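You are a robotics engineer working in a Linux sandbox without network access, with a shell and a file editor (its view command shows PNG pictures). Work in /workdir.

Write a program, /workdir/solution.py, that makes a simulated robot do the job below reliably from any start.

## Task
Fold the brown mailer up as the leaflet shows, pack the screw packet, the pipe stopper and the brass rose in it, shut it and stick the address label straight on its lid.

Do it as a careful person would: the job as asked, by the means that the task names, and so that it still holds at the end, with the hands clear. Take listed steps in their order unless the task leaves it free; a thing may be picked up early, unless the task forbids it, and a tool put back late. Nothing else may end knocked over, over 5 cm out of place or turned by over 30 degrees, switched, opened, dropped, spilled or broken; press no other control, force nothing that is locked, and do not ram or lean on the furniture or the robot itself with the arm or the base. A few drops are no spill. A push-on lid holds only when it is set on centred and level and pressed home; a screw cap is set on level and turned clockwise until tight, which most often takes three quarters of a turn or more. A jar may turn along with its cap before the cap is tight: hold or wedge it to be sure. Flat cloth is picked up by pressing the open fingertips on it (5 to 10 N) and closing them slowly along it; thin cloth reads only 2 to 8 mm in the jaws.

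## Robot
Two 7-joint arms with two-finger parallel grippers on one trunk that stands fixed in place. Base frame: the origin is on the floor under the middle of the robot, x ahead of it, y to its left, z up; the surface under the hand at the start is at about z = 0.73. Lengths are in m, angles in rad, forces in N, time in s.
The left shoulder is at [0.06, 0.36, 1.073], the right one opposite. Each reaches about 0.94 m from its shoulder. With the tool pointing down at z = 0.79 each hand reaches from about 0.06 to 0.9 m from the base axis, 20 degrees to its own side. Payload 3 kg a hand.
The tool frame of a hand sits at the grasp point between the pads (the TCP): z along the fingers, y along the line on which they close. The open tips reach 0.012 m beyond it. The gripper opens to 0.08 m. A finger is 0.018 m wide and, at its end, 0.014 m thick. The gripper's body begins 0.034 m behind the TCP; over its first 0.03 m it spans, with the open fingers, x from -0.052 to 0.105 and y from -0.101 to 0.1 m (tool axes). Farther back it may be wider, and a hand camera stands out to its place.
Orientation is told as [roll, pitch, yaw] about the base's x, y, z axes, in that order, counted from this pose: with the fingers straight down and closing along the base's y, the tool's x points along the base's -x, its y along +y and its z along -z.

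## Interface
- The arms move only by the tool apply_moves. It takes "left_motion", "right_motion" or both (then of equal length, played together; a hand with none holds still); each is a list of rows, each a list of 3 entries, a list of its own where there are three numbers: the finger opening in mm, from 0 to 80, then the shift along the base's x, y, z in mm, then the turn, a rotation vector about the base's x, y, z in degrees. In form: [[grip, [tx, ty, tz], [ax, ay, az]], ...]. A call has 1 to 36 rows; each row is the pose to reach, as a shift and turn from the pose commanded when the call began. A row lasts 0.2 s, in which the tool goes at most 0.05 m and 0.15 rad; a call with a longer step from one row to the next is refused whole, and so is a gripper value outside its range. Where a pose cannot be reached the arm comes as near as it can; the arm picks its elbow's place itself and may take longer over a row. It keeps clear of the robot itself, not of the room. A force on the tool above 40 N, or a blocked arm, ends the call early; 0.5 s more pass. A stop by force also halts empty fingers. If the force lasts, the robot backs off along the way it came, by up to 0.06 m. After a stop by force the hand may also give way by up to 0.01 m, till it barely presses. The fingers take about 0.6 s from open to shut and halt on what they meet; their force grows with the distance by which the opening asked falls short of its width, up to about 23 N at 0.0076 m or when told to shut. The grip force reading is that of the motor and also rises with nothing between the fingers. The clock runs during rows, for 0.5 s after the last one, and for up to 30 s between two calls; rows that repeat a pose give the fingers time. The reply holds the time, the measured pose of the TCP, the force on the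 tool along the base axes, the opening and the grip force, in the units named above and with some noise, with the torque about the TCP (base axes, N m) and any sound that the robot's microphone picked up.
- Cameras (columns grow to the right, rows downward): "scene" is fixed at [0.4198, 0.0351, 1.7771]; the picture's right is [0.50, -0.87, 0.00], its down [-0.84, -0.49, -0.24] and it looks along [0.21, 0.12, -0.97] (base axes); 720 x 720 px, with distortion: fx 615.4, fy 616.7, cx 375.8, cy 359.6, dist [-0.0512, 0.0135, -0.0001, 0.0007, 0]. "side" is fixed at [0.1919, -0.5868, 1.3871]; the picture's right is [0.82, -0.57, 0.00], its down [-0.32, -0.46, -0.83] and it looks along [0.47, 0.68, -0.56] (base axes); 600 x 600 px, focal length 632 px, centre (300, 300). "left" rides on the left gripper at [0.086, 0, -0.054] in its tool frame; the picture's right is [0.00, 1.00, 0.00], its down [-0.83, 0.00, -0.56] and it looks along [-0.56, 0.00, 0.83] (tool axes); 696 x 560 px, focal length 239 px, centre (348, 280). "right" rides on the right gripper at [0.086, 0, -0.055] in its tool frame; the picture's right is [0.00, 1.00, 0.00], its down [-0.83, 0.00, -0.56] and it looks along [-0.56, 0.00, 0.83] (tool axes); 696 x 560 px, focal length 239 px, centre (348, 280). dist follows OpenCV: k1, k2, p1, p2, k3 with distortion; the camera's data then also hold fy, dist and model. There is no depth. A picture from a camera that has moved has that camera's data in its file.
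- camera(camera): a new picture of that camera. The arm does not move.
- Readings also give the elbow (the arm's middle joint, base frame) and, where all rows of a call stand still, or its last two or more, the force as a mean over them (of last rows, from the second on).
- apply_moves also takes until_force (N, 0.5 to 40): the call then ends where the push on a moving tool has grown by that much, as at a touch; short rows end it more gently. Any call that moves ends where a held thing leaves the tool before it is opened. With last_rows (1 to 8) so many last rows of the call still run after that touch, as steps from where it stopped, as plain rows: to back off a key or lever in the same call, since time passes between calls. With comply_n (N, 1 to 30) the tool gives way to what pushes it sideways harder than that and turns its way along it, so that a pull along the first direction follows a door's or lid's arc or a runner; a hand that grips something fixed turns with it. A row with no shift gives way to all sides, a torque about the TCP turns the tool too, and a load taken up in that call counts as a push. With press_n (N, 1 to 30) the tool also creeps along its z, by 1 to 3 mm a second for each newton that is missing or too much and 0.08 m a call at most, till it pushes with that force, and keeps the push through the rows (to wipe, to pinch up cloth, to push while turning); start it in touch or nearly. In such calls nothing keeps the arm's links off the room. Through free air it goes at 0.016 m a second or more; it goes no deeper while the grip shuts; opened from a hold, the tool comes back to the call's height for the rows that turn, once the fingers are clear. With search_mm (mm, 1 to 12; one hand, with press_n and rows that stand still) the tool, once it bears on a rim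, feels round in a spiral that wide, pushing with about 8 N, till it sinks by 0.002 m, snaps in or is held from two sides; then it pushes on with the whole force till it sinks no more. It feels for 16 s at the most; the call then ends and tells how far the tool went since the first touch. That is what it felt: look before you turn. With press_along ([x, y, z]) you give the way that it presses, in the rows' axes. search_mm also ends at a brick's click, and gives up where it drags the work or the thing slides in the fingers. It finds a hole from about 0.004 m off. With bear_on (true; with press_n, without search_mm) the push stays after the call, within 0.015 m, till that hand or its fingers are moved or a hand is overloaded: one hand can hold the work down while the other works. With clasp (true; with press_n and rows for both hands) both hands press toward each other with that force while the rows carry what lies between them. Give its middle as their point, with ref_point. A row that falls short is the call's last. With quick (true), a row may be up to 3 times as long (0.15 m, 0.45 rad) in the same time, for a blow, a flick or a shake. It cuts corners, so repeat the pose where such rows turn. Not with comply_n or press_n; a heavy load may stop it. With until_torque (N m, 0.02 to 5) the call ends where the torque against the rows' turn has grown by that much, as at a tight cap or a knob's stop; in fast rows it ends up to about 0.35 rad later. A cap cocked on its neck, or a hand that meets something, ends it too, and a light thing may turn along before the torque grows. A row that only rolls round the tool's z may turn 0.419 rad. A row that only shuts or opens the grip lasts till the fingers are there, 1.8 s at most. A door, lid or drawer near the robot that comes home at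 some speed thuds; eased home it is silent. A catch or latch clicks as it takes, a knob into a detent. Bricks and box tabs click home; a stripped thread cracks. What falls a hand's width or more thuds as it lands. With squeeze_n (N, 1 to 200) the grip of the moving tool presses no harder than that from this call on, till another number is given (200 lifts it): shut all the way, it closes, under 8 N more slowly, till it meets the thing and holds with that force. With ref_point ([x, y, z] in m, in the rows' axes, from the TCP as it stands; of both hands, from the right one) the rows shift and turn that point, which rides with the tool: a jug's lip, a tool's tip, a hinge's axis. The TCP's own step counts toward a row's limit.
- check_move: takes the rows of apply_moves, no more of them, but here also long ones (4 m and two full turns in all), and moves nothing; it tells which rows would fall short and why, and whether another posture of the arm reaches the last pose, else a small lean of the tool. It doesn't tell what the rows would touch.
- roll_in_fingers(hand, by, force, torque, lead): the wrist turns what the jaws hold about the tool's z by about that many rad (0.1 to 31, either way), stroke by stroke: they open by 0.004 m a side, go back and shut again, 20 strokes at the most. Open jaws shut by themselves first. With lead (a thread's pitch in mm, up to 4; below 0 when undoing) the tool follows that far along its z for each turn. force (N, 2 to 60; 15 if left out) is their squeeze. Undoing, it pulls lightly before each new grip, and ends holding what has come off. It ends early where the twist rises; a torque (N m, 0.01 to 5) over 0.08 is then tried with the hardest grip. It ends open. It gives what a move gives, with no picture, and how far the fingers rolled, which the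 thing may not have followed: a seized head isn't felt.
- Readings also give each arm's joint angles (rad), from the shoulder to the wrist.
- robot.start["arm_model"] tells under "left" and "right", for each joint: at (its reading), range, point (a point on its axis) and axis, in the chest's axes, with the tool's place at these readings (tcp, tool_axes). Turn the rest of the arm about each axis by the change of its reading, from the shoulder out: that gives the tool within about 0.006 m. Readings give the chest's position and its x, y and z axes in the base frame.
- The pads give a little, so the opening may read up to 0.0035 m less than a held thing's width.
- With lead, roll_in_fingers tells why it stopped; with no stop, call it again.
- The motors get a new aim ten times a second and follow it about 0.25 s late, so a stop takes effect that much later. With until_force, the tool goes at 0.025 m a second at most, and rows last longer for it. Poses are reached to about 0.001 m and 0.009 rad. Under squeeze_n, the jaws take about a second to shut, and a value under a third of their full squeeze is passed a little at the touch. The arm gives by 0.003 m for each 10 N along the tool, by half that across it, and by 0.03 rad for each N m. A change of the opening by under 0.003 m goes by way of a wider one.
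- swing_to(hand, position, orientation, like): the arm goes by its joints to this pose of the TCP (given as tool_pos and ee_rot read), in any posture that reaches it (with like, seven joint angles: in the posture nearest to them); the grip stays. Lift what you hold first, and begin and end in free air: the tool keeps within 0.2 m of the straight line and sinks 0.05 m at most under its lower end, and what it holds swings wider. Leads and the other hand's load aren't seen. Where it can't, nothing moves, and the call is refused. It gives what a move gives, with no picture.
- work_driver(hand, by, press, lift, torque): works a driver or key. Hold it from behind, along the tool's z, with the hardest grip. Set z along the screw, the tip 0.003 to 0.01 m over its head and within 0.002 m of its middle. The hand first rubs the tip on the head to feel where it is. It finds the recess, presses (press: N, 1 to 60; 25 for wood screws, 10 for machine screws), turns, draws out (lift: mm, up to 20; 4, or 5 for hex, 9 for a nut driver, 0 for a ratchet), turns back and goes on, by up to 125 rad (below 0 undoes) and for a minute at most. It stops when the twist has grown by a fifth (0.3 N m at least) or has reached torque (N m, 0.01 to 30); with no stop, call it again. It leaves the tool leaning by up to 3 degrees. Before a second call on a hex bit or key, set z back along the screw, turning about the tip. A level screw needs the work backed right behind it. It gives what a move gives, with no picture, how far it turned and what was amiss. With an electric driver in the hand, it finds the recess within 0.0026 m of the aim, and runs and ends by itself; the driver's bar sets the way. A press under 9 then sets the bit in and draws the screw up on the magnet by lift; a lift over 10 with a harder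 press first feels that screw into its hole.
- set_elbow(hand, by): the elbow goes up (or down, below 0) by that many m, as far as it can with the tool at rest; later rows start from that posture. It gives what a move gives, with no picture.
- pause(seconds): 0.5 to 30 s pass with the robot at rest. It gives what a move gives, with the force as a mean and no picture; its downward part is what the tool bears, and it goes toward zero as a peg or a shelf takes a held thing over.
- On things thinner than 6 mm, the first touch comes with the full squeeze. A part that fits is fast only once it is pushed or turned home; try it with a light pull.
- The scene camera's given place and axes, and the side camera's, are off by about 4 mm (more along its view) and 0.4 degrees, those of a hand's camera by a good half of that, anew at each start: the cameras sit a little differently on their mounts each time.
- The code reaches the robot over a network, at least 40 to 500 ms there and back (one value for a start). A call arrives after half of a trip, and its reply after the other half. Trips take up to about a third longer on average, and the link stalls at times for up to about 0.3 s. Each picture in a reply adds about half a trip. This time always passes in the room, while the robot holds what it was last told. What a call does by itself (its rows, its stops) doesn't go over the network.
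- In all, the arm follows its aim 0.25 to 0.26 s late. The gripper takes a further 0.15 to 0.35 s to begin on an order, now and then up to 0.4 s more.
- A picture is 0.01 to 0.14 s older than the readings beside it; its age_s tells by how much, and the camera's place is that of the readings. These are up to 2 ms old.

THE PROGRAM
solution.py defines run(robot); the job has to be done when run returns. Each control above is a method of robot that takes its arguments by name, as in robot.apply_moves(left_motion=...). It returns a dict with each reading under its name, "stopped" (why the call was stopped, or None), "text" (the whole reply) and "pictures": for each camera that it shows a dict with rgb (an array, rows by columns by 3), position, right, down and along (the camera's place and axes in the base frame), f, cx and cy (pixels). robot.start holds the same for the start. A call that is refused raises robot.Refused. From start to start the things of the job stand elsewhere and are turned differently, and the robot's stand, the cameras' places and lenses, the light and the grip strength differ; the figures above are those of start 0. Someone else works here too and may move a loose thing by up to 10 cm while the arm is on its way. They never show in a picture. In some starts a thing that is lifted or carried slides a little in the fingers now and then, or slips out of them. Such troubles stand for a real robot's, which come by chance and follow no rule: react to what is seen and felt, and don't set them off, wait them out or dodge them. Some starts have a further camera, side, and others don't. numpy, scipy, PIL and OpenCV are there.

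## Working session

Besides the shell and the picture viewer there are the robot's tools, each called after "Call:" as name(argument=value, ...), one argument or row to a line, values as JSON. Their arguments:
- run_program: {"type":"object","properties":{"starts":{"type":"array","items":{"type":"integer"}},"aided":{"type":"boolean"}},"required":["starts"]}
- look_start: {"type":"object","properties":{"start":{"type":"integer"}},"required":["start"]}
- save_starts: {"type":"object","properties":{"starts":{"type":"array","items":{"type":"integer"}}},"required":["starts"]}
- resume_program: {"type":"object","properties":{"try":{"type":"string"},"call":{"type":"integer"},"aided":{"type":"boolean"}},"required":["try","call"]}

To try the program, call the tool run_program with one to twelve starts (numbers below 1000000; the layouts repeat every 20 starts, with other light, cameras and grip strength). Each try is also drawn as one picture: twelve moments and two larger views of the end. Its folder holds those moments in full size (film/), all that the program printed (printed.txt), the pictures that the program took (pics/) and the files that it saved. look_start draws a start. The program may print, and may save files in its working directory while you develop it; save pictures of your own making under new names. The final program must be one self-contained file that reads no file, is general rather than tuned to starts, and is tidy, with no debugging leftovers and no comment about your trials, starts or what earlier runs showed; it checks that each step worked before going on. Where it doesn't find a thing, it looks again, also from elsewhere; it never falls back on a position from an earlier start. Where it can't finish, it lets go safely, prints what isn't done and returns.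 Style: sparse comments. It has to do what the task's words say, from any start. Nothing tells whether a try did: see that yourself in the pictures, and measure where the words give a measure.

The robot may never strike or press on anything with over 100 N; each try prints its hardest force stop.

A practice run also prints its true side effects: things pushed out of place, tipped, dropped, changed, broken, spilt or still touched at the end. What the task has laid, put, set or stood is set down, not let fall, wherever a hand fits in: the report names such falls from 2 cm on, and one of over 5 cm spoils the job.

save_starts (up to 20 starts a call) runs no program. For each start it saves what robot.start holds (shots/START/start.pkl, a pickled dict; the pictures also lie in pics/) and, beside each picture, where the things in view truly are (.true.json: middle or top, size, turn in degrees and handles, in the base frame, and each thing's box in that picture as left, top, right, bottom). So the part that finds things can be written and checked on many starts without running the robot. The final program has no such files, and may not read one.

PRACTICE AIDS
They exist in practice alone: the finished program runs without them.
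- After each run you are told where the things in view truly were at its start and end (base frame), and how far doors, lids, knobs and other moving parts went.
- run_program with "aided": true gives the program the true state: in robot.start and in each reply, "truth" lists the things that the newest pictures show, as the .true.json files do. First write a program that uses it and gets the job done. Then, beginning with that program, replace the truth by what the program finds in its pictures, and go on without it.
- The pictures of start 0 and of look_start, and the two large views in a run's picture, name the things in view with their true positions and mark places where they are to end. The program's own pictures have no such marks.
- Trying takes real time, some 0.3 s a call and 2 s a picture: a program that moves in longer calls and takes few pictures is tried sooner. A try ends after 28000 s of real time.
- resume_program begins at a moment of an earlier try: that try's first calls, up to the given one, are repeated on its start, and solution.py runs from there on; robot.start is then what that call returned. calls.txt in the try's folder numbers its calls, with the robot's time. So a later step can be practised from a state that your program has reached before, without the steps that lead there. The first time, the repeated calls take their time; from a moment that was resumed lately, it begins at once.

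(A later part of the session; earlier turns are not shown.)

Call:
resume_program(
  try="092_start171",
  call=320,
  aided=true,
)

```text
start 171: the program ran to its end; ended at 770 s after 10 calls; force stops 0; side effects: none; picture: runs/099_start171/film.png
truly, at the start (base frame, m): brown mailer middle [0.443, -0.021, 0.743], turned -82.0 degrees; screw packet middle [0.692, 0.189, 0.75], turned -159.0 degrees; brown mailer inside top [0.447, -0.02, 0.745], turned -82.0 degrees; pipe stopper middle [0.531, 0.294, 0.75], turned 165.0 degrees; brass rose middle [0.606, 0.294, 0.75], turned -167.0 degrees; address label middle [0.496, -0.386, 0.817], turned -90.0 degrees; brown mailer right back ear middle [0.536, -0.117, 0.743], turned to 0.0 degrees (shut 90.0, open 0.0); brown mailer right outer wall middle [0.458, -0.138, 0.743], turned to 0.0 degrees (shut 90.0, open 0.0); brown mailer right wall top middle [0.463, -0.17, 0.743], turned to -0.0 degrees (shut 90.0, open 0.0); teal job board middle [0.514, -0.086, 0.736], turned -90.0 degrees; brown mailer right lid wing middle [0.615, -0.097, 0.743], turned to 0.0 degrees (shut 90.0, open 0.0); brown mailer right inner wall middle [0.467, -0.202, 0.743], turned to -0.0 degrees (shut 90.0, open 0.0); brown mailer back wall middle [0.523, -0.01, 0.743], turned to -0.0 degrees (shut 90.0, open 0.0); brown mailer lid middle [0.602, 0.001, 0.743], turned to -0.0 degrees (shut 90.0, open 0.0); brown mailer right front ear middle [0.378, -0.138, 0.743], turned to -0.0 degrees (shut 90.0, open 0.0); brown mailer front wall middle [0.363, -0.031, 0.743], turned to 0.0 degrees (shut 90.0, open 0.0)
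truly, at the end (base frame, m): brown mailer middle [0.459, -0.073, 0.743], turned -90.0 degrees; screw packet middle [0.486, -0.074, 0.753], turned -90.0 degrees; brown mailer inside top [0.463, -0.073, 0.745], turned -90.0 degrees; pipe stopper middle [0.445, -0.046, 0.753], turned -145.0 degrees; brass rose middle [0.445, -0.099, 0.753], turned -138.0 degrees; address label middle [0.492, -0.388, 0.818], turned -89.0 degrees; label feeder middle [0.55, -0.387, 0.779], turned -90.0 degrees; brown mailer left wall top middle [0.458, 0.012, 0.803], turned to 89.2 degrees (shut 90.0, open 0.0); brown mailer left outer wall middle [0.458, 0.016, 0.773], turned to 89.5 degrees (shut 90.0, open 0.0); brown mailer left back ear middle [0.487, 0.012, 0.771], turned to 89.5 degrees (shut 90.0, open 0.0); brown mailer left lid wing middle [0.459, 0.004, 0.779], turned to 89.2 degrees (shut 90.0, open 0.0); brown mailer left inner wall middle [0.458, 0.009, 0.774], turned to 90.1 degrees (shut 90.0, open 0.0); brown mailer left front ear middle [0.426, 0.012, 0.774], turned to 89.4 degrees (shut 90.0, open 0.0); brown mailer lid middle [0.459, -0.073, 0.8], turned to 91.4 degrees (shut 90.0, open 0.0); brown mailer right wall top middle [0.459, -0.158, 0.802], turned to 90.4 degrees (shut 90.0, open 0.0); brown mailer back wall middle [0.51, -0.073, 0.773], turned to 91.3 degrees (shut 90.0, open 0.0)
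truly, parts that move: brown mailer right back ear turns from 90 (shut) to 0 (open) degrees: 0 at the start, -23.8 to 147.7 on the way, 89.5 at the end; brown mailer right outer wall turns from 90 (shut) to 0 (open) degrees: 0 at the start, -0.4 to 90.4 on the way, 89.5 at the end; brown mailer right wall top turns from 90 (shut) to 0 (open) degrees: -0 at the start, -1 to 98.9 on the way, 90.4 at the end; brown mailer right lid wing turns from 90 (shut) to 0 (open) degrees: 0 at the start, 0 to 169.4 on the way, 89 at the end; brown mailer right inner wall turns from 90 (shut) to 0 (open) degrees: -0 at the start, -0 to 108.7 on the way, 88.9 at the end; brown mailer back wall turns from 90 (shut) to 0 (open) degrees: -0 at the start, -0.1 to 146.5 on the way, 91.3 at the end; brown mailer lid turns from 90 (shut) to 0 (open) degrees: -0 at the start, -1.4 to 91.4 on the way, 91.4 at the end; brown mailer right front ear turns from 90 (shut) to 0 (open) degrees: -0 at the start, -26.6 to 156.2 on the way, 89.4 at the end
[ 0.492 -0.388  0.818]
[(1,[0,-7],0),(1,[0,-5],0),(1,[0,-5],0),(0,[0,0],0)]
```

```bash
cd /workdir; cat dev/mk.sh; wc -l dev/*.py; grep -n '^  P\|^  !\|^pack\|^pick' runs/098_start155/moves.txt | tail -30; cat runs/098_start155/printed.txt | tail -20
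```

```text
#!/bin/bash
cd /workdir; cat dev/arms.py "$@" > solution.py; python3 -m py_compile solution.py
   244 dev/arms.py
   149 dev/base.py
   106 dev/base_old.py
    12 dev/clear.py
    39 dev/dbg.py
    21 dev/e1.py
    21 dev/e2.py
    15 dev/e3.py
     2 dev/ed.py
   514 dev/exp074.py
    86 dev/fake.py
  1300 dev/final_a.py
    14 dev/geo.py
     7 dev/hh.py
    27 dev/ik.py
    27 dev/lib2.py
    12 dev/lk.py
    80 dev/log.py
    72 dev/model.py
    13 dev/mont.py
    23 dev/ortho.py
    36 dev/replay.py
   184 dev/s1.py
   142 dev/s2.py
   106 dev/shim.py
    13 dev/show.py
   378 dev/sight.py
   688 dev/steps.py
    10 dev/summ.py
    17 dev/swivel.py
    21 dev/t_board.py
    25 dev/t_fp.py
    13 dev/t_hov.py
    19 dev/t_lab.py
     9 dev/t_mis.py
    24 dev/t_pics.py
    11 dev/t_shut.py
    13 dev/t_slot.py
    35 dev/t_thr.py
    15 dev/t_trace.py
    15 dev/t_wall.py
    55 dev/track.py
    23 dev/x_dwell.py
    13 dev/x_grasp.py
    22 dev/x_label.py
    39 dev/x_near.py
    34 dev/x_peel.py
    19 dev/x_peel2.py
    24 dev/x_pinch.py
    44 dev/x_pry.py
    34 dev/x_tab.py
  4865 total
201:pick:1017 t558 c2 |L [16.7,347.8,33.2] d[2,0,0] F[1,-1,0] w80 e1.12 q2.6,-1.7,1.2,0.0 |r [16.0,-201.5,150.2] d[0,0,0] F[2,0,0] w80
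203:pick:1024 t560 c2 |L [17.5,347.5,3.4] d[2,0,0] F[-1,0,0] w80 e1.11 q2.5,-1.8,1.1,0.0 |r [16.0,-201.4,150.2] d[0,-1,0] F[0,0,-1] w80
204:pick:1027 t562 c2 |L [17.5,347.7,3.4] d[1,0,0] F[-1,0,-1] w45 e1.11 q2.5,-1.8,1.1,0.0 |r [16.0,-201.4,150.2] d[0,-1,0] F[1,2,0] w80
205:pack:1058 t565 c2 |L [-21.0,249.7,35.4] d[1,0,0] F[1,0,0] w45 e1.10 q2.7,-1.8,1.3,1.2 |r [15.8,-201.4,150.2] d[1,-1,0] F[0,0,1] w80
206:pack:1060 t569 c2 |L [-15.3,-25.4,19.5] d[1,0,0] F[0,-1,0] w45 e1.10 q2.2,-1.7,1.3,1.7 |r [16.0,-201.1,150.2] d[0,-1,0] F[1,1,-1] w80
207:pack:1070 t572 c2 |L [-21.8,219.6,111.2] d[2,0,-1] F[0,0,0] w54 e1.14 q2.7,-1.5,1.4,0.7 |r [16.1,-201.3,150.1] d[0,-1,0] F[1,0,0] w80
211:pick:1017 t579 c2 |L [179.5,164.6,34.6] d[2,-1,-1] F[0,1,0] w80 e1.09 q2.0,-1.6,1.2,0.8 |r [16.2,-200.7,150.1] d[0,-1,0] F[1,0,0] w80
213:pick:1024 t581 c2 |L [180.1,163.0,3.4] d[1,0,0] F[0,0,0] w80 e1.10 q2.0,-1.6,1.1,0.8 |r [16.1,-201.0,150.1] d[0,0,0] F[0,0,0] w80
214:pick:1027 t583 c2 |L [180.0,162.9,3.3] d[1,0,0] F[1,1,-1] w39 e1.10 q2.0,-1.6,1.1,0.8 |r [16.1,-201.0,150.1] d[0,0,0] F[0,0,0] w80
217:  P test drop pipe stopper
234:  P trying again: the pipe stopper is not to be seen
255:  P trying again: the pipe stopper is not to be seen
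273:  P trying again: the pipe stopper is not to be seen
288:  P stopped (it did not work); not done: pack the pipe stopper; pack the screw packet; fold the left lid wing; fold the right lid wing; shut the lid; stick on the label
test drop pipe stopper
stopped (it did not work); not done: pack the pipe stopper; pack the screw packet; fold the left lid wing; fol
```

```bash
cd /workdir; cat dev/steps.py
```

```text
# ---------------------------------------------------------------- folding

class Flap:
    """A panel that a closed, upright finger turns from outside its free edge."""

    def __init__(self, hinge, outward, length, half):
        self.H, self.n, self.L, self.half = V(*hinge, 0), V(*outward, 0), length, half
        self.edge = self.H + self.n * (length + half)

    def tip(self, angle, lap=12):
        c, s = cs(angle)
        if angle <= 90:
            return self.H + self.n * (self.L * c + 1.5 * s + self.half) + Z * (1.5 + self.L * s - lap)
        r = self.L - 12
        return self.H + self.n * (r * c + 1.5 * s + self.half) + Z * (1.5 + r * s - 1.5 * c)


def seat(A, h):
    """Brings the fingertips to about 1 mm over the board, without touching it."""
    for _ in range(6):
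        z = A.at(h)[2]
        if z < 1.55:
            return
        if A.force(h)[2] > 7:
            raise Trouble("the finger came down on the card")
        A.go({h: A.cmd(h) - Z * min(0.7, (z - 1.15) * 0.6)}, step=0.35, hold=1)


def pry(A, h, f):
    """Lifts a flat panel by friction on its edge, so that it springs back with a gap under it."""
    A.go({h: ease(f.edge + f.n * 7 + Z * 1.8, g=0) + [f.edge + f.n * d + Z * 1.8 for d in (4.5, 2.5)]}, hold=1)
    seat(A, h)
    A.go({h: [A.cmd(h)] * 5}, press_n=3, press_along=-f.n)
    seat(A, h)
    p = A.cmd(h)
    arc = [p + f.L * (f.n * (c - 1) + Z * s) for c, s in map(cs, (6, 16, 28, 40))]
    A.go({h: [p] * 7 + arc}, press_n=10, press_along=-f.n)


def stand_up(A, h, f, angle, lap=10):
    """Turns a panel from this angle to about 60 degrees."""
    p = f.edge + f.n * 4
    if angle < 8:
        pry(A, h, f)
    A.go({h: [p + Z * 35] + ease(p + Z * 2.4, g=0, heights=(18, 8, 4, 1.5, 0))}, step=20, hold=1)
    first = math.degrees(math.asin((lap + 2) / f.L))
    A.go({h: [p + Z * 2.4 - f.n * 4] * 5 + [f.tip(a, lap) for a in np.arange(first, 58, 3)]}, press_n=5, press_along=-f.n)


def raise_flap(A, M, name, f, o, spot, to):
    h, k = "right", "left"
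    A.go({h: (f.edge + f.n * 3 + Z * 90, o, 0), k: (V(*spot, 90), out(k, 17), 76)})
    hold_down(A, k, spot, out(k, 17))
    M.look(h)
    if np.linalg.norm(A.at(k)[:2] - spot) > 8:
        raise Trouble("the mailer has moved")
    stand_up(A, h, f, M.angle[name])
    A.go({h: [f.tip(a) for a in range(65, to + 1, 5)]}, step=6, hold=1)
    A.go({h: [f.tip(a) for a in range(to - 10, 40, -15)] + [f.tip(30) + f.n * 6 + Z * 60]}, step=15)
    A.go({k: lift_off(A, k)})


def crease_front(A, M):
    raise_flap(A, M, "front wall", Flap((-51.4, -28), (-1, 0), 59, 14), out("right"), (58, 50), 80)


def too_far(A):
    return next(du for du in range(200) if A.stretch("right", V(274 - du, -46, 0)) < REACH)


def draw_near(A, M):
    """Pulls the blank toward the robot by its creased front wall."""
    h, p, du = "right", V(-46.5, 0, 7), min(too_far(A) + 2, 92)
    A.go({h: [(V(-45, -120, 130), ori(0), 76), p + V(12, 0, 70)] + ease(p + X * 12)})
    A.go({h: p - X * du}, step=8, hold=1)
    A.shift(-du * A.F[:, 0])
    A.go({h: [p + X * 12, p + V(12, 0, 90), V(-35, -170, 120)]})


def pinch_front(A, M, k, other={}):
    """Takes hold of the front wall, coming in under the lid."""
    s, u = SIDE[k], -51.4 - sag(M.angle["front wall"], 42)
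    A.go({k: [(V(-15, 170 * s, 125), ori(0), 34), V(-62, 60 * s, 85), (None, out(k, 15, -3)), V(u, 62 * s, 70)], **other})
    A.go({k: [V(u, 52 * s, 26), (V(-52, 52 * s, 26), None, 0)]}, step=15, hold=3)
    if not 1 < A.width(k) < 9:
        raise Trouble("the front wall was not gripped")


def leave_front(A, k):
    s = SIDE[k]
    A.go({k: [(A.at(k), None, 30)] * 3 + [V(-55, 62 * s, 70), V(-62, 60 * s, 85), (None, ori(0)), V(-15, 170 * s, 125)]})


def misplacement(A, M):
    """How far the mailer should go, to be on the board and to leave the hands room by the feeder and the robot."""
    M.label_on_feeder()
    least_x, gap = ((0, 298), (425, 372), (450, 315))[len(M.locked)]
    dx = max(0, -115 - M.on_board(V(0, 0, 0))[0], least_x - A.O[0])
    dy = M.label_at[1] + gap - A.O[1]
    if len(M.locked) < 2:
        dy = max(dy, 0)
    if M.locked:
        dy = min([dy] + [max(0, p[1] - 125) for p, _ in M.items().values() if -95 < p[0] < 90 + dx])
    label = A.F.T @ (M.label_at - A.O)
    if len(M.locked) < 2 and label[1] - dy > -350:
        dx = min(dx, label[0] - 56)
    return V(dx, dy, -A.yaw * bool(M.locked))


def drag(A, M, move):
    k = "left"
    pinch_front(A, M, k)
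    p = A.cmd(k)
    A.shift(move, move[2])
    A.go({k: (p, out(k, 15, -3)), "right": (V(20, -200, 160), out("right"))}, step=8, turn=2, hold=1)
    leave_front(A, k)


def reposition(A, M):
    drag(A, M, misplacement(A, M))


def crease_tuck(A, M):
    """Stands the tuck flap up as a handle for the back wall."""
    A.go({"right": (V(260, -120, 130), ori(0))})
    raise_flap(A, M, "tuck flap", Flap((210, -44), (1, 0), 52.5, 9), ori(0), (86, 62), 115)


def on_wall(end, angle, r, lean):
    """A finger on the outside of the front (-1) or back (1) wall, r from its crease."""
    c, s = cs(angle)
    u, z = 51.4 + r * c + 1.5 * s + 9 * cs(lean)[0], 1.5 + r * s - 1.5 * c - 9 * cs(lean)[1]
    return V(end * u, -26, z), ori(0, end * lean), 0


def lift_back(A, h):
    """Pulls lid and back wall up by the tuck flap, taut, so that only the back crease bends."""
    def pose(a):
        c, s = cs(a)
        p = V(51.4 + (158.6 + min(1, a / 20)) * c, -26, 1.5 + 159.6 * s) + V(-cs(a / 8)[1], 0, cs(a / 8)[0]) * 14
        return p, out(h, 8, -a / 8)

    A.go({h: [(V(213, -26, 90), out(h, 8), 78)] + ease(V(213, -26, 15.5)) + [(*pose(0), 40), (None, None, 0)]}, hold=4)
    A.go({h: [pose(a) for a in (*range(4, 101, 4), 100, 100, *range(92, 55, -9))] + [(None, None, 80)]}, hold=3)
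    A.go({h: A.cmd(h) + Z * 40})


def raise_walls(A, M):
    """Bends front and back wall so far over that they spring back to upright."""
    h, k = "right", "left"
    if M.angle["back wall"] < 25 and M.angle["tuck flap"] < 50:
        crease_tuck(A, M)
        park(A)
        M.look(*HANDS, turned={"tuck flap": 56})
    A.go({k: (V(3, 172, 90), out(k, 15), 70)})
    hold_down(A, k, (3, 172), out(k, 15), 70, 25)
    if M.angle["back wall"] < 25:
        lift_back(A, h)
    else:
        A.go({h: V(205, -200, 185)})
    if M.angle["back wall"] < WALL_UP:
        f = Flap((51.4, -26), (1, 0), 158.6, 9)
        A.go({h: [(V(205, -26, 185), ori(0), 0), V(205, -26, 95)]})
        A.go({h: [f.tip(a, 16) for a in range(42, 91, 4)]
              + [on_wall(1, 90 + 35 * t, 142 - 22 * t, 30 * t) for t in np.linspace(0, 1, 8)]}, step=15, hold=1)
        A.go({h: on_wall(1, 130, 44, 30)}, step=8, hold=1)
        A.go({h: [on_wall(1, a, 44, 30) for a in (140, 147, 152)]}, step=2, hold=2)
        A.dwell(8)
        back = (135, 48, 30), (125, 120, 30), (100, 140, 10), (70, 150, 0)
        A.go({h: [on_wall(1, *w) for w in back] + [V(130, -26, 200)]}, step=15)
    if M.angle["front wall"] < WALL_UP:
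        f = Flap((-51.4, -26), (-1, 0), 59, 9)
        A.go({h: [V(*A.cmd(h)[:2], 205), (V(-35, -26, 205), ori(0), 0), V(-120, -26, 110), V(-120, -26, 25)]})
        A.go({h: [f.tip(a) for a in range(30, 91, 5)] + [on_wall(-1, a, 46, (a - 90) / 5) for a in range(100, 141, 10)]},
             step=10, hold=1)
        A.go({h: [on_wall(-1, a, 46, 10) for a in (147, 153)]}, step=2, hold=2)
        A.dwell(8)
        A.go({h: [f.tip(a) for a in (140, 120, 100, 80)] + [(V(-90, -26, 130), ori(0))]}, step=15)
    A.go({k: lift_off(A, k), h: [A.cmd(h), V(max(-40, A.cmd(h)[0]), -190, A.cmd(h)[2])]})


# For the front (-1) and back (1) ear: its angle, and then the hand's yaw, two leans, height and distance from the crease.
# The finger rises as the ear comes in, so that the ear's corner does not catch on the floor.
EAR_WAY = {-1: ((0, 45, 70, 100, 120), (-45, -45, -32, -9, 0), (-7, -6, -5, -6, -7), (6, 14, 16, 12, 0), (10, 12, 20, 31, 28),
                (39, 40, 39, 34, 36)),
           1: ((0, 40, 80, 120), (-90, -70, -35, 0), (0, -6, -9, -13), (26, 26, 18, 3), (13, 14, 25, 28), (46, 40, 37, 37))}


def on_ear(s, end, angle, gap=0):
    """A finger low on the ear's outside; at the back it is one of the open jaws, to stay under the wing."""
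    c, n = cs(angle)
    along, inward = V(-end * n, s * c, 0), V(-end * c, -s * n, 0)
    yaw, du, dv, z, r = (np.interp(angle, EAR_WAY[end][0], k) for k in EAR_WAY[end][1:])
    o = ori(yaw * s, du, dv * s)
    x, y = mat(o).T[:2]
    g, half = (80 if angle < 8 else 66 if angle < 22 else 52, 7) if end > 0 else (0, 14)
    corner = 9 * x * math.tanh(5 * x @ inward) + half * y * math.tanh(5 * y @ inward)
    off = 1.5 + gap + 9 * abs(x @ inward) + half * abs(y @ inward)
    p = V(end * 53, 85 * s, z) + (r - corner @ along) * along - off * inward
    return p - y * s * (g / 2 + 7) * (end > 0), o, g


def sag(wall, z):
    """How far a wall at this angle leans out at height z."""
    return z * math.tan(math.radians(np.clip(90 - wall, 0, 32)))


def fold_ear(A, h, end, wall):
    s = SIDE[h]
    p, o, g = on_ear(s, end, 0, 8)
    q = p + X * end * sag(wall, 38)
    if end > 0:
        A.go({h: [(V(10, 180 * s, 110), o, g), p + V(-16, 45 * s, 60), p + V(-16, 19 * s, 2), q + Y * 17 * s, q]})
    else:
        A.go({h: [(p + V(25, 35 * s, 65), o * V(1, 0, 1), g), q + V(-3, 30 * s, 15), (q, o)]})
    A.go({h: [on_ear(s, end, a) for a in range(0, 101, 5)]}, step=10, hold=1)
    if np.linalg.norm(A.force(h)) > 14:
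        raise Trouble("the ear has caught")
    A.go({h: [on_ear(s, end, a) for a in range(105, 161, 5)]}, step=10, hold=1)
    A.dwell(2.5)
    A.go({h: [on_ear(s, end, a) for a in range(145, 89, -15)] + [V(-5, 95 * s, 85), (V(0, 125 * s, 90), ori(-30 * s))]}, step=20)


def square_walls(A, M, h):
    """Pushes back and front wall upright again."""
    s, u = SIDE[h], max(75, 51.4 + sag(M.angle["back wall"], 130))
    A.go({h: [(V(10, 170 * s, 150), out(h, 22), 78), V(u, 160 * s, 125), V(u, 112 * s, 115), V(6, 112 * s, 115)]},
         step=15, hold=1)
    A.go({h: [V(30, 112 * s, 115), V(30, 160 * s, 130), (V(-30, 140 * s, 100), out(h, 10), 0), V(-100, 70 * s, 80),
              V(-100, 60 * s, 42), V(-64, 60 * s, 42)]}, step=15, hold=1)
    A.go({h: [V(-90, 60 * s, 45), V(-90, 70 * s, 80), V(0, 170 * s, 110)]})


def fold_ears(A, M, h):
    k, spot = OTHER[h], (0, -162 * SIDE[h])
    A.go({k: (V(*spot, 130), out(k, 12), 70), h: (V(10, 180 * SIDE[h], 130), out(h), 0)})
    hold_down(A, k, spot, out(k, 12), 70)
    if M.angle[h + " back ear"] < EAR_IN:
        fold_ear(A, h, 1, M.angle["back wall"])
    if M.angle[h + " front ear"] < EAR_IN:
        fold_ear(A, h, -1, min(M.angle["front wall"], 80))
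    if h == "right":
        square_walls(A, M, h)
    A.go({k: lift_off(A, k)})


def crease_inner(A, M, h):
    s = SIDE[h]
    items = [p for p, _ in M.items().values()]
    u = max((-22, 22, 0, -30, 30, -38, 38), key=lambda u: min([48] + [np.linalg.norm(p - V(u, 228 * s, 0)) for p in items]))
    f = Flap((u, 150.6 * s), (0, s), 58.9 if u else 61.9, 14)
    A.go({h: [(f.edge + f.n * 7 + Z * 75, ori(0, 8), 0), (f.edge + f.n * 7 + Z * 35, ori(0))]})
    stand_up(A, h, f, 0, lap=3)
    over = lambda a, t: f.tip(a) + X * (-10 - u) * min(1, t)
    A.go({h: [over(a, (a - 60) / 45) for a in range(65, 131, 5)]}, step=6, hold=1)
    A.dwell(4)
    A.go({h: [over(a, 1) for a in (110, 90, 70)] + [V(-10, 200 * s, 80), (V(-10, 170 * s, 100), None, 76)]}, step=15, hold=1)


def lift_outer(A, h):
    s = SIDE[h]
    at = lambda a: V(-8, s * (88.2 + 65.5 * cs(a)[0]), 30 + 65 * cs(a)[1])
    A.go({h: [(V(-10, 158 * s, 85), ori(0), 76), at(0) + Y * s * 5, (at(0), None, 30), (None, None, 0)]}, step=15, hold=3)
    if A.width(h) < 1:
        raise Trouble("the inner wall was not gripped")
    A.go({h: [at(a) for a in range(5, 86, 5)]}, hold=10)
    A.go({h: [at(a) for a in (75, 65, 55, 45)] + [(None, None, 62)]}, hold=2)
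    A.go({h: [A.cmd(h) + Z * 45, (V(-10, 190 * s, 125), None, 76)]}, hold=1)


def roll_in(A, h):
    """The inner finger pushes the outer wall up, till the inner wall drops over the ears between the jaws."""
    s = SIDE[h]

    def jaws(v, z, g, lean=0):
        c, n = cs(lean)
        u, du = (np.interp(v, (91, 140, 235), k) for k in ((-10, -14, -18), (-3, 6, 12)))
        return V(u, s * (v - g / 2 * c), z + g / 2 * n), ori(0, du, s * lean), g

    # The full lean comes only once the gripper's body is past the feeder.
    A.go({h: [jaws(241, 105, 62, 14), jaws(241, 63, 62, 14)]})
    A.go({h: [jaws(v, z, 62, lean) for v, z, lean in ((200, 63, 14), (160, 42, 30), (140, 42, 30))]}, step=8, hold=1)
    A.go({h: jaws(91, 45, 56, 30)}, step=5, hold=1)
    A.go({h: [jaws(91, *w) for w in ((41, 54, 21), (36, 49, 15), (32, 43, 10), (28, 37, 5))]}, step=4, hold=1)
    A.go({h: [jaws(91, 24, g) for g in (31, 31, 25, 19)]}, step=4, hold=2)


def press_ridge(A, h):
    """Presses with the gripper's body, setting it on with loose jaws so that their friction takes little of the push."""
    A.go({h: [A.at(h)] + [(None, None, 13)] * 3})
    for push in (8, 32):
        for _ in range(6):
            if A.force(h)[2] < push - 2:
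                A.go({h: A.cmd(h) - Z * min(4, (push - A.force(h)[2]) * 0.28)}, step=1.3, hold=2)
        A.go({h: (None, None, 7.5)}, hold=4)


def lock_side(A, M, h):
    """Rolls a side over the ears and presses its tab into the slot."""
    s, k = SIDE[h], OTHER[h]
    outer, inner = h + " outer wall", h + " inner wall"
    ready = V(-10, 200 * s, 130), ori(0, 6), 62
    if k in M.locked:
        pinch_front(A, M, k, {h: ready})
        for _ in range(2):
            bear_down(A, k, Z * 14)
    else:
        A.go({h: ready, k: (V(-5, -168 * s, 130), out(k, 12), 70)})
        hold_down(A, k, (-5, -168 * s), out(k, 12), 70, 22)
    M.look(h)
    if M.angle[outer] < 22:
        if M.angle[inner] < 55:
            crease_inner(A, M, h)
            M.look(h, turned={inner: 72})
        lift_outer(A, h)
    clicks = A.clicks
    if M.angle[outer] < 75:
        roll_in(A, h)
    else:
        A.go({h: [(V(-12, 85 * s, 90), ori(0, -3), 45), V(-12, 85 * s, 24)]}, step=15)
    if k not in M.locked:
        A.go({k: lift_off(A, k)})
    A.go({h: (V(-12, 85 * s, 24), None, 0)}, hold=12)
    if A.width(h) > 20:
        raise Trouble("the inner wall has jammed")
    A.go({h: (V(-5, 85.5 * s, 22), ori(0), 7.5)}, hold=3)
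    if k not in M.locked:
        A.go({k: V(0, -180 * s, 110)})
        square_walls(A, M, k)
        A.go({k: (V(0, -168 * s, 90), out(k, 12), 50)})
        hold_down(A, k, (0, -168 * s), out(k, 12), 50, 20)
    for _ in range(3):
        if A.at(h)[2] > SEATED:
            press_ridge(A, h)
    A.go({h: [A.at(h) + Z] + [(None, None, 36)] * 4 + [V(-15, 85 * s, 80), V(-15, 110 * s, 105), V(0, 200 * s, 130)]}, step=25)
    if k in M.locked:
        leave_front(A, k)
    else:
        A.go({k: lift_off(A, k)})
    M.heard[h] += 1 + 2 * (A.clicks > clicks)


# ---------------------------------------------------------------- packing

# Width between the jaws, and place in the box.
< truncated lines 348-355 >
...ody, np.zeros(len(body))] @ R.T
    outside = lambda q, lo, hi: np.linalg.norm(np.maximum(0, np.maximum(lo - q, q - hi))[:, :2], axis=1).min()
    gaps = [outside(body, V(-62, -100, 0), V(58, 100, 0)), outside(body, V(33, -130, 0), V(58, 130, 0)),
            outside(M.on_board(body), V(240, -230, 0), V(900, 230, 0))]
    return min(gaps + [np.linalg.norm(p + R @ Y * y - q) - 42 for q in others for y in (-46, 46)])


def survey_items(A, M):
    for place in (V(30, 270, 170), V(140, 300, 190), V(-30, 330, 200), V(100, 220, 150)):
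        A.go({"left": (place, out("left"), 80)}, hold=1)
        M.look("left")
        yield M.items()


def choose_grip(A, M, name, seen):
    """The hand's yaw and lean, and the width it meets. The packet is gripped short only where nothing else fits."""
    (p, turn), width = seen[name], ITEMS[name][0]
    others = [q for other, (q, _) in seen.items() if other != name]
    if turn is None:
        grips = [(yaw, lean, width) for yaw in range(-190, -9, 10) for lean in (5, 18)]
    else:
        grips = [((turn + 100) % 180 - 190, 18, width), ((turn + 10) % 180 - 190, 18, 34)]

    def merit(grip):
        yaw, lean, w = grip
        strain = max(0, A.stretch("left", p - rot(Z, yaw) @ X * 215 * cs(lean)[1]) - REACH)
        return min(room(M, p, yaw, others), 22) - strain - abs(yaw + 50) / 40 - lean / 4 - 12 * (w < width)

    return max(grips, key=merit)


def pick(A, M, name, seen):
    h = "left"
    for _ in range(4):
        p = seen[name][0]
        yaw, lean, width = choose_grip(A, M, name, seen)
        o = tilted(yaw, lean)
        # The packet is held off its middle, since it has to go close to the lid.
        q = p - rot(Z, yaw) @ X * 12 * (width > 50) + Z * (2.5 + 9 * cs(lean)[1])
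        way = [V(*A.cmd(h)[:2], max(60, A.cmd(h)[2])), (V(q[0], max(q[1], 250), 90), o, 78)]
        A.go({h: way + [q + Z * 60, q + Z * 30]}, hold=1)
        M.shoot(h)
        seen = {**seen, name: M.items(p, 130).get(name)}
        if seen[name] is None:
            break
        shift = seen[name][0] - p
        if np.linalg.norm(shift) < 8:
            A.go({h: ease(q + shift)}, hold=1)
            if A.force(h)[2] > 6:
                break
            A.go({h: (None, None, 0)})
            if abs(A.width(h) - width + 2) > 6:
                break
            return lean, width
    A.go({h: [(None, None, 78)] * 2 + [A.at(h) + Z * 60]})
    raise Trouble(f"the {name} was not gripped")


def set_down(A, h, p, o):
    A.go({h: [(p + Z * 25, o)] + ease(p + Z)}, hold=1, carry=True)
    A.go({h: [(None, None, 78)] * 3 + [p + Z * 60]})


def pack(A, M, name):
    h = "left"
    seen = next((s for s in survey_items(A, M) if name in s), None)
    if seen is None and name in M.slipped:
        return M.packed.add(name)
    if seen is None:
        raise Trouble(f"the {name} is not to be seen")
    to_box = np.clip(seen[name][0], (-53, -90, 0), (53, 90, 0)) - seen[name][0]
    gap = max(np.linalg.norm(to_box), 1)
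    if gap < 70:
        return drag(A, M, A.F @ to_box * (88 / gap - 1))
    lean, width = pick(A, M, name, seen)
    p, o, spot = A.cmd(h), ori(0, -lean), ITEMS[name][1]
    if width < ITEMS[name][0]:
        A.go({h: [p + Z * 20, V(p[0], 290, 25)]}, step=25, carry=True)
        set_down(A, h, V(110, 290, p[2]), tilted(-135, lean))
        return
    q = V(*spot, 63.5 - 46 * cs(lean)[0] + 17 * cs(lean)[1])
    A.go({h: [p + Z * 28, V(p[0], 250, 32), (V(-20, 250, 35), o)]}, step=35, carry=True)
    try:
        A.go({h: [V(-25, 165, 45), V(-25, 140, 90), V(-25, spot[1], 90), q + V(-5, 0, 45), q + V(-1, 0, 10), q + Z * 3, q]},
             step=30, hold=1, carry=True)
    except Trouble:
        if A.width(h) > width - 8:
            A.go({h: [V(-25, A.at(h)[1], 95), V(-25, 250, 95), V(-25, 250, 40)]}, step=25, carry=True)
            set_down(A, h, V(-25, 250, p[2]), o)
        elif A.at(h)[1] < 80:
            M.slipped.add(name)
        raise
    (M.packed if A.width(h) > width - 8 else M.slipped).add(name)
    A.go({h: [(None, None, min(80, A.width(h) + 9))] * 3 + [q + V(-5, 0, 45), V(-25, spot[1], 100), (V(-20, 220, 110), ori(-30))]})


# ---------------------------------------------------------------- shutting

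HINGE = V(51.4, 0, 60.4)


def along(angle):
    return V(-cs(angle)[1], 0, cs(angle)[0])


def across(angle):
    return V(cs(angle)[0], 0, cs(angle)[1])


def on_wing(s, angle, gap=0):
    """The front finger pushes the wing round, then pulls it toward the lid, with the rear finger behind the lid."""
    c, n = cs(angle)
    u, v = 51.4 - 35 * n + (1.5 + gap) * c, 80 + 35 * c + (1.5 + gap) * n
    pad = u + np.interp(angle, (75, 100), (14, 0))
    g = min(64, 53.5 + np.interp(angle, (125, 160), (22, 1)) - pad) if angle > 90 else 60
    return V(pad + g / 2, s * v, 126), ori(-90 * s, 0, s * np.interp(angle, (0, 45, 90, 130), (38, 48, 60, 70))), g


def fold_wing(A, M, h):
    s, k = SIDE[h], OTHER[h]
    A.go({h: (V(30, 180 * s, 165), out(h, 20)), k: (V(-40, -160 * s, 130), ori(30 * s))})
    q = V(-55, -38 * s, 58.5)
    A.go({k: [(q + V(-10, -60 * s, 52), ori(0), 34)] + ease(q, heights=(28, 14, 7, 4, 2.5, 1, 0))}, hold=1)
    bear_down(A, k, Z * 18)
    p, o, g = on_wing(s, 0, 14)
    A.go({h: [(p + V(0, 35 * s, 55), o, g), p]})
    # Backing off halfway lets the lid spring upright, so that the finger keeps its leverage.
    A.go({h: [on_wing(s, a) for a in np.linspace(0, 105, 11)]}, step=10, hold=1)
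    A.go({h: [on_wing(s, a) for a in (90, 75, 60, 45)] + [on_wing(s, 35, 6)]
          + [on_wing(s, a) for a in np.linspace(45, 171, 13)]}, step=10, hold=1)
    A.go({h: [on_wing(s, a) for a in (150, 130, 110, 90)]
          + [on_wing(s, 90)[0] + V(0, 15 * s, 5), (V(40, 150 * s, 165), out(h, 20))]}, step=20)
    A.go({k: lift_off(A, k) + [V(-50, -130 * s, 110)]})


def brace(A, k):
    """Holds the box by the outer edge of a side wall, out of the lid's way."""
    o, q = out(k, 40), V(0, 92 * SIDE[k], 60)
    z = mat(o)[:, 2]
    A.go({k: [(q - z * 70, o, 64)] + [q - z * d for d in (20, 8, 3, 1)] + [q - Z, q - Z * 2]}, hold=1)
    bear_down(A, k, V(0, 3 * SIDE[k], 17))


def shut(A, M):
    """The tuck flap is bent no farther than it must be: its spring against the front wall holds the lid."""
    h, k = "right", "left"
    hinge = HINGE - Y * 8
    brace(A, k)
    if M.angle["lid"] > 12:
        push = [hinge + along(a) * 137 - V(9, 0, 16) for a in range(80, -46, -9)]
        A.go({h: [(V(-30, -170, 150), ori(0), 0), V(-105, -130, 150), V(-105, -8, 150), push[0] - X * 12]})
        A.go({h: push}, step=15, hold=8)
        A.go({h: push[-2:-9:-1] + [V(-10, -8, 235), V(20, -200, 235)]}, step=15)
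        A.go({k: [A.at(k) + V(0, 2, 3), V(0, 150, 120)]})
        return
    lid = M.angle["lid"] + 1.6 * (M.angle["back wall"] - 90)
    on_tuck = lambda t, r: hinge + 99.7 * along(lid) + r * along(t) + 1.5 * across(t)
    palm = lambda t: (on_tuck(t, 52.5) + V(15, 0, -46), out(h), 80)
    finger = lambda t: (on_tuck(t, 45 + t / 20) + X * 36, out(h), 44)
    on_lid = lambda angle, r, lean: (hinge + r * along(angle) + 1.5 * across(angle) - across(lean) * 22, out(h, 0, -lean), 44)

    def astride(angle, tuck, lean):
        return on_lid(angle, 101.6 - 44 * cs(180 - tuck - angle + lean)[0] / cs(tuck)[1], lean)

    A.go({h: [(V(30, -150, 230), out(h), 80), V(48, -8, 230), V(48, -8, 175)]})
    A.go({h: [palm(t) for t in range(20, 87, 6)]}, step=6, hold=1)
    A.dwell(3)
    p, o, g = finger(8)
    A.go({h: [palm(t) for t in (70, 55, 40)] + [V(33, -8, 220), (p + Z * 17, o, g), p + Z * 5]}, step=15)
    over_ridge = (min(lid, 0) - 9, 96), (min(lid, 0) - 8, 104), (4, 103), (12, 104), (20, 106)
    A.go({h: [finger(t) for t in range(8, 91, 6)] + [astride(a, t, 0) for a, t in over_ridge]}, step=6, hold=1)
    A.go({h: [astride(a, np.interp(a, (25, 50), (106, 111)), max(0, a - 30) * 0.7) for a in range(25, 61, 5)]}, step=6, hold=1)
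    A.go({h: [on_lid(a, 64, lean) for a, lean in ((63, 22), (66, 20), (70, 15), (75, 9), (80, 3), (85, -2), (90, -6), (93, -6))]},
         step=5, hold=1)
    A.go({h: A.cmd(h) - Z * 3}, step=1.5, hold=2)
    A.dwell(10)
    A.go({h: [A.cmd(h) + Z * z for z in (2, 4, 6, 9, 13, 23, 63)] + [V(0, -170, 150)]})
    A.go({k: [A.at(k) + V(0, 2, 3), V(0, 150, 120)]})


# ---------------------------------------------------------------- label

LABEL_PLACE = V(0, -22, 62)


def seek_label(A, M):
    found = M.label_on_feeder()
    for place in (V(20, -280, 180), V(60, -360, 230), V(-20, -250, 250)):
        if found is None:
            A.go({"right": place}, hold=1)
            M.shoot("right")
            found = M.label_on_feeder()
    if found is None:
        raise Trouble("the label is not to be seen")
    return found


def take_label(A, M, h, found):
    """Lifts the edge that stands out of the feeder on the lower pad before the pinch, so that the label does not kink."""
    def on_pad(du, dz, g):
        return found[0] + T @ (V(du - 22, 6 * SIDE[h], dz) + across(-45) * 9 + across(45) * g / 2), o, g

    for _ in range(3):
        T = rot(Z, found[1])
        o = A.attitude(h, T @ mat(out(h, 0, -45)))
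        above = on_pad(-4, 58, 28)[0], o + V(0, 20, 0), 28
        A.go({h: [above, on_pad(-20, 16, 28)]}, hold=1)
        M.shoot(h)
        before, found = found[0], M.label_on_feeder(h)
        if found is None:
            break
        if np.linalg.norm(found[0] - before) < 6:
            found = (found[0] + before) / 2, 0
            A.go({h: [on_pad(-9, 2, 28), on_pad(-4, -3, 28)]}, hold=1)
            A.go({h: [on_pad(-1, -1, 24), on_pad(0, 2, 20), on_pad(0.7, 4, 16), on_pad(2, 8, 8)]}, step=3, hold=2)
            A.go({h: (None, None, 0)}, hold=2, squeeze_n=5)
            A.go({h: A.cmd(h) + Z * 14}, step=7, hold=1)
            if np.linalg.norm(A.force(h)) > 6:
                raise Trouble("the label does not come off")
            return A.go({h: A.cmd(h) + V(5, 30, 25)}, step=20)
        A.go({h: above})
    raise Trouble("the label is not where it was")


def stick_label(A, M):
    """One hand lays the label down from its far edge, the other pins it and then presses it on all over."""
    found = seek_label(A, M)
    h = "right" if A.stretch("right", found[0]) > 410 else "left"
    k, s = OTHER[h], -SIDE[h]
    if h == "left":
        A.go({k: [V(60, -260, 190), V(130, -510, 200)]})
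    take_label(A, M, h, found)
    grip, R = LABEL_PLACE - Y * 6 * s, mat(out(h, 0, -45))
    over = grip + V(-3, 0, 40)
    A.go({h: [(over + Z * 25, out(h, 0, -45)), over]}, step=20)
    A.go({k: (V(60, 190 * s, 215), None, 80)})
    seen = None
    for place, yaw in ((V(105, 35 * s, 215), -155), (V(125, 70 * s, 205), -140)):
        if seen is None:
            A.go({k: (place, ori(yaw * s))}, hold=1)
            M.shoot(k)
            seen = M.label(k, A.at(h) + R[:, 2] * 13 + Y * 6 * s, 35, 45)
    # Opening the jaws now might drop the label, so an unseen one is laid as it was gripped.
    seen = seen or (np.zeros(3), 0)
    dx, dy, _ = rot(Z, -seen[1]) @ (seen[0] + V(13, 6 * s, 0)) - V(13, 6 * s, 0)
    held, grip = A.attitude(h, rot(rot(Y, 45) @ Z, -seen[1]) @ R), grip - V(dx, dy, 0)
    q = grip + V(22 + dx, 0, 0) - R[:, 2] * (35 + dx)
    o = tilted(-112 * s, 44)
    r = LABEL_PLACE + V(22, 27 * s, 0) - mat(o)[:, 0] * 9
    A.go({h: [(q + Z * 20, held), q + Z * 12], k: [V(120, 150 * s, 150), (r + V(20, 60 * s, 45), o, 0)]}, step=25)
    A.go({h: [q + Z * 8, q, grip + V(-7, 0, 19), grip + V(-10, 0, 12.5)]}, step=3, hold=1)
    A.go({k: [r + V(3, 8 * s, 12)] + [r + Z * z for z in (5, 2, 0, -2, -4)]}, hold=2)
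    A.go({h: [(None, None, 9)] * 3 + [grip + V(-25, 0, 13), grip + V(-45, 0, 23)]}, step=4, squeeze_n=200)
    A.go({h: [(V(-35, -70 * s, 105), out(h, 0, -30)), (V(20, -200 * s, 140), out(h))],
          k: [r + Z * 5, r + V(0, 5 * s, 20), (LABEL_PLACE + V(10, 32 * s, 18), out(k))]})
    for du in (11, -11):
        A.go({k: [LABEL_PLACE + V(du, dv * s, z) for dv in (31, 15, 0, -15, -31) for z in (5, 0, -4.5, -4.5, 5)]})


# ---------------------------------------------------------------- the job

WALL_UP = 68
EAR_IN = 68
SEATED = 16.1
ATTEMPTS = 5


def plan(A, M):
    """Each step: what it is, how to do it, the angles that it should give, and whether it is done."""
    least = lambda names: min(M.angle[n] for n in names)
    with_ = lambda act, arg: lambda A, M: act(A, M, arg)
    walls = {"front wall": 86, "back wall": 86}
    in_place = "set the mailer in place", reposition, {}, lambda: (abs(misplacement(A, M)) < (18, 12, 4)).all()
    steps = [("find the label", seek_label, {}, lambda: M.label_at is not None or M.label_on_feeder()),
             ("crease the front wall", crease_front, {"front wall": 34}, lambda: M.angle["front wall"] > 22),
             ("draw the mailer within reach", draw_near, {}, lambda: too_far(A) < 6),
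             ("raise the front and back walls", raise_walls, {**walls, "tuck flap": 30}, lambda: least(walls) >= WALL_UP)]
    for h in HANDS:
        ears = {h + " back ear": 86, h + " front ear": 86}
        steps += [in_place, (f"fold in the {h} ears", with_(fold_ears, h), ears, lambda e=ears: least(e) >= EAR_IN)]
    for h in HANDS:
        side = {h + " outer wall": 90, h + " inner wall": 178}
        steps += [in_place, (f"roll in the {h} side", with_(lock_side, h), side, lambda h=h: M.side_holds(h))]
    steps.append(in_place)
    for name in ITEMS:
        steps.append((f"pack the {name}", with_(pack, name), {} if name == "screw packet" else None, lambda n=name: n in M.packed))
    steps.append(in_place)
    for h in HANDS:
        wing = {h + " lid wing": 90}
        steps.append((f"fold the {h} lid wing", with_(fold_wing, h), wing, lambda w=wing: least(w) > 80))
    return steps + [("shut the lid", shut, {"lid": 91, "tuck flap": 88}, lambda: M.angle["lid"] > 84),
                    ("stick on the label", stick_label, {"lid": 91}, lambda: M.label("right", LABEL_PLACE - Z * 2, 30))]


def recover(A):
    for _ in range(3):
        back_out(A)
        try:
            return park(A)
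        except Trouble:
            pass
    raise Trouble("the hands could not get clear")


def attempt(A, M, act, turned):
    try:
        act(A, M)
        if turned is None:
            return
        park(A)
    except Trouble as trouble:
        print("trying again:", trouble)
        recover(A)
    M.look(*HANDS, turned=turned or {})


def run(robot):
    A = Arms(robot)
    M = Mailer(A)
    steps = plan(A, M)
    try:
        M.find()
        while steps:
            what, act, turned, done = steps[0]
            for _ in range(ATTEMPTS):
                if not done():
                    attempt(A, M, act, turned)
            if not done():
                raise Trouble("it did not work")
            steps.pop(0)
        print("done")
    except Trouble as trouble:
        back_out(A)
        print(f"stopped ({trouble}); not done:", "; ".join(step[0] for step in steps if step[1] is not reposition))
```

```bash
cd /workdir; grep -n "def items" -A48 dev/sight.py; sed -n 345,360p dev/steps.py
```

```text
347:    def items(self, around=V(100, 270, 0), reach=310):
348-        """The loose items' places in the left hand's newest picture, and the packet's turn."""
349-        view, found = self.latest["left"], {}
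350-        free = cv2.dilate(view.cover(self.net.polygons(self.angle)) | view.hands, np.ones((7, 7))) == 0
351-        blue, yellow, inside = view.blue > 0.14, (view.blue < -0.3) & ~view.card, view.over_board
352-        warm, grey = yellow | view.card, ~(view.board | view.card | blue | yellow)
353-        for name, yes, no in (("screw packet", blue, view.board & (view.blue < 0.08) | warm),
354-                              ("brass rose", yellow | warm & inside, view.board | blue),
355-                              ("pipe stopper", grey & inside, ~grey & inside)):
356-            turns = range(0, 180, 30) if name == "screw packet" else [0]
357-            seen = name not in self.packed and self.locate(view, (np.float32(yes) - no) * free, SHAPES[name], turns, around, reach)
358-            if seen:
359-                free &= cv2.dilate(seen[2], np.ones((5, 5))) == 0
360-                found[name] = around + seen[0], seen[1] if len(turns) > 1 else None
361-        return found
362-
363-    def label(self, h, around, reach, tilt=0):
364-        """The label's offset from `around` and its turn, in that hand's newest picture."""
365-        view, finds = self.latest[h], []
366-        for shade in (-0.2,) if tilt else (0.4, 0.15, -0.1):
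367-            white = ~view.board & ~view.card & (view.light > shade)
368-            vote = np.float32(np.where(white, view.over_board, -0.7)) * (view.hands == 0)
369-            finds.append(self.locate(view, vote, block(22, 40, 0, 0), (-30, 0, 30), around, reach, tilt))
370-        best = max((seen for seen in finds if seen and abs(seen[1]) < 45), key=lambda seen: seen[3], default=None)
371-        return best and best[:2]
372-
373-    def label_on_feeder(self, h="right"):
374-        around = V(50, -340, 75)
375-        seen = self.label(h, around, 190)
376-        if seen:
377-            self.label_at = self.A.O + self.A.F @ (around + seen[0])
378-            return around + seen[0], seen[1]
# ---------------------------------------------------------------- packing

# Width between the jaws, and place in the box.
ITEMS = {"brass rose": (46, (-14, -25)), "pipe stopper": (42, (-14, 26)), "screw packet": (52, (15, 0))}


def room(M, p, yaw, others):
    """How far the hand over p keeps from the box, the leaflet and the other items."""
    R = rot(Z, yaw)
    body = [(x, y) for x in (-25, 25) for y in range(-101, 102, 25)] + [(52, 0), (-75, 0), (-113, 0)]
    body = p + np.c_[body, np.zeros(len(body))] @ R.T
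    outside = lambda q, lo, hi: np.linalg.norm(np.maximum(0, np.maximum(lo - q, q - hi))[:, :2], axis=1).min()
    gaps = [outside(body, V(-62, -100, 0), V(58, 100, 0)), outside(body, V(33, -130, 0), V(58, 130, 0)),
            outside(M.on_board(body), V(240, -230, 0), V(900, 230, 0))]
    return min(gaps + [np.linalg.norm(p + R @ Y * y - q) - 42 for q in others for y in (-46, 46)])
```

```bash
cd /workdir; bash dev/mk.sh dev/sight.py dev/steps.py; cp solution.py dev/final_b.py; diff dev/final_a.py solution.py; wc -l solution.py; grep -n "truth\|open(\|test drop" solution.py
```

```text
734,735c734,735
< def reposition(A, M):
<     k, move = "left", misplacement(A, M)
---
> def drag(A, M, move):
>     k = "left"
742a743,746
> def reposition(A, M):
>     drag(A, M, misplacement(A, M))
> 
> 
975c979,980
<     gaps = [outside(body, V(-62, -130, 0), V(58, 130, 0)), outside(M.on_board(body), V(240, -230, 0), V(900, 230, 0))]
---
>     gaps = [outside(body, V(-62, -100, 0), V(58, 100, 0)), outside(body, V(33, -130, 0), V(58, 130, 0)),
>             outside(M.on_board(body), V(240, -230, 0), V(900, 230, 0))]
1041a1047,1050
>     to_box = np.clip(seen[name][0], (-53, -90, 0), (53, 90, 0)) - seen[name][0]
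>     gap = max(np.linalg.norm(to_box), 1)
>     if gap < 70:
>         return drag(A, M, A.F @ to_box * (88 / gap - 1))
1253a1263
>     steps.append(in_place)
1310 solution.py
```

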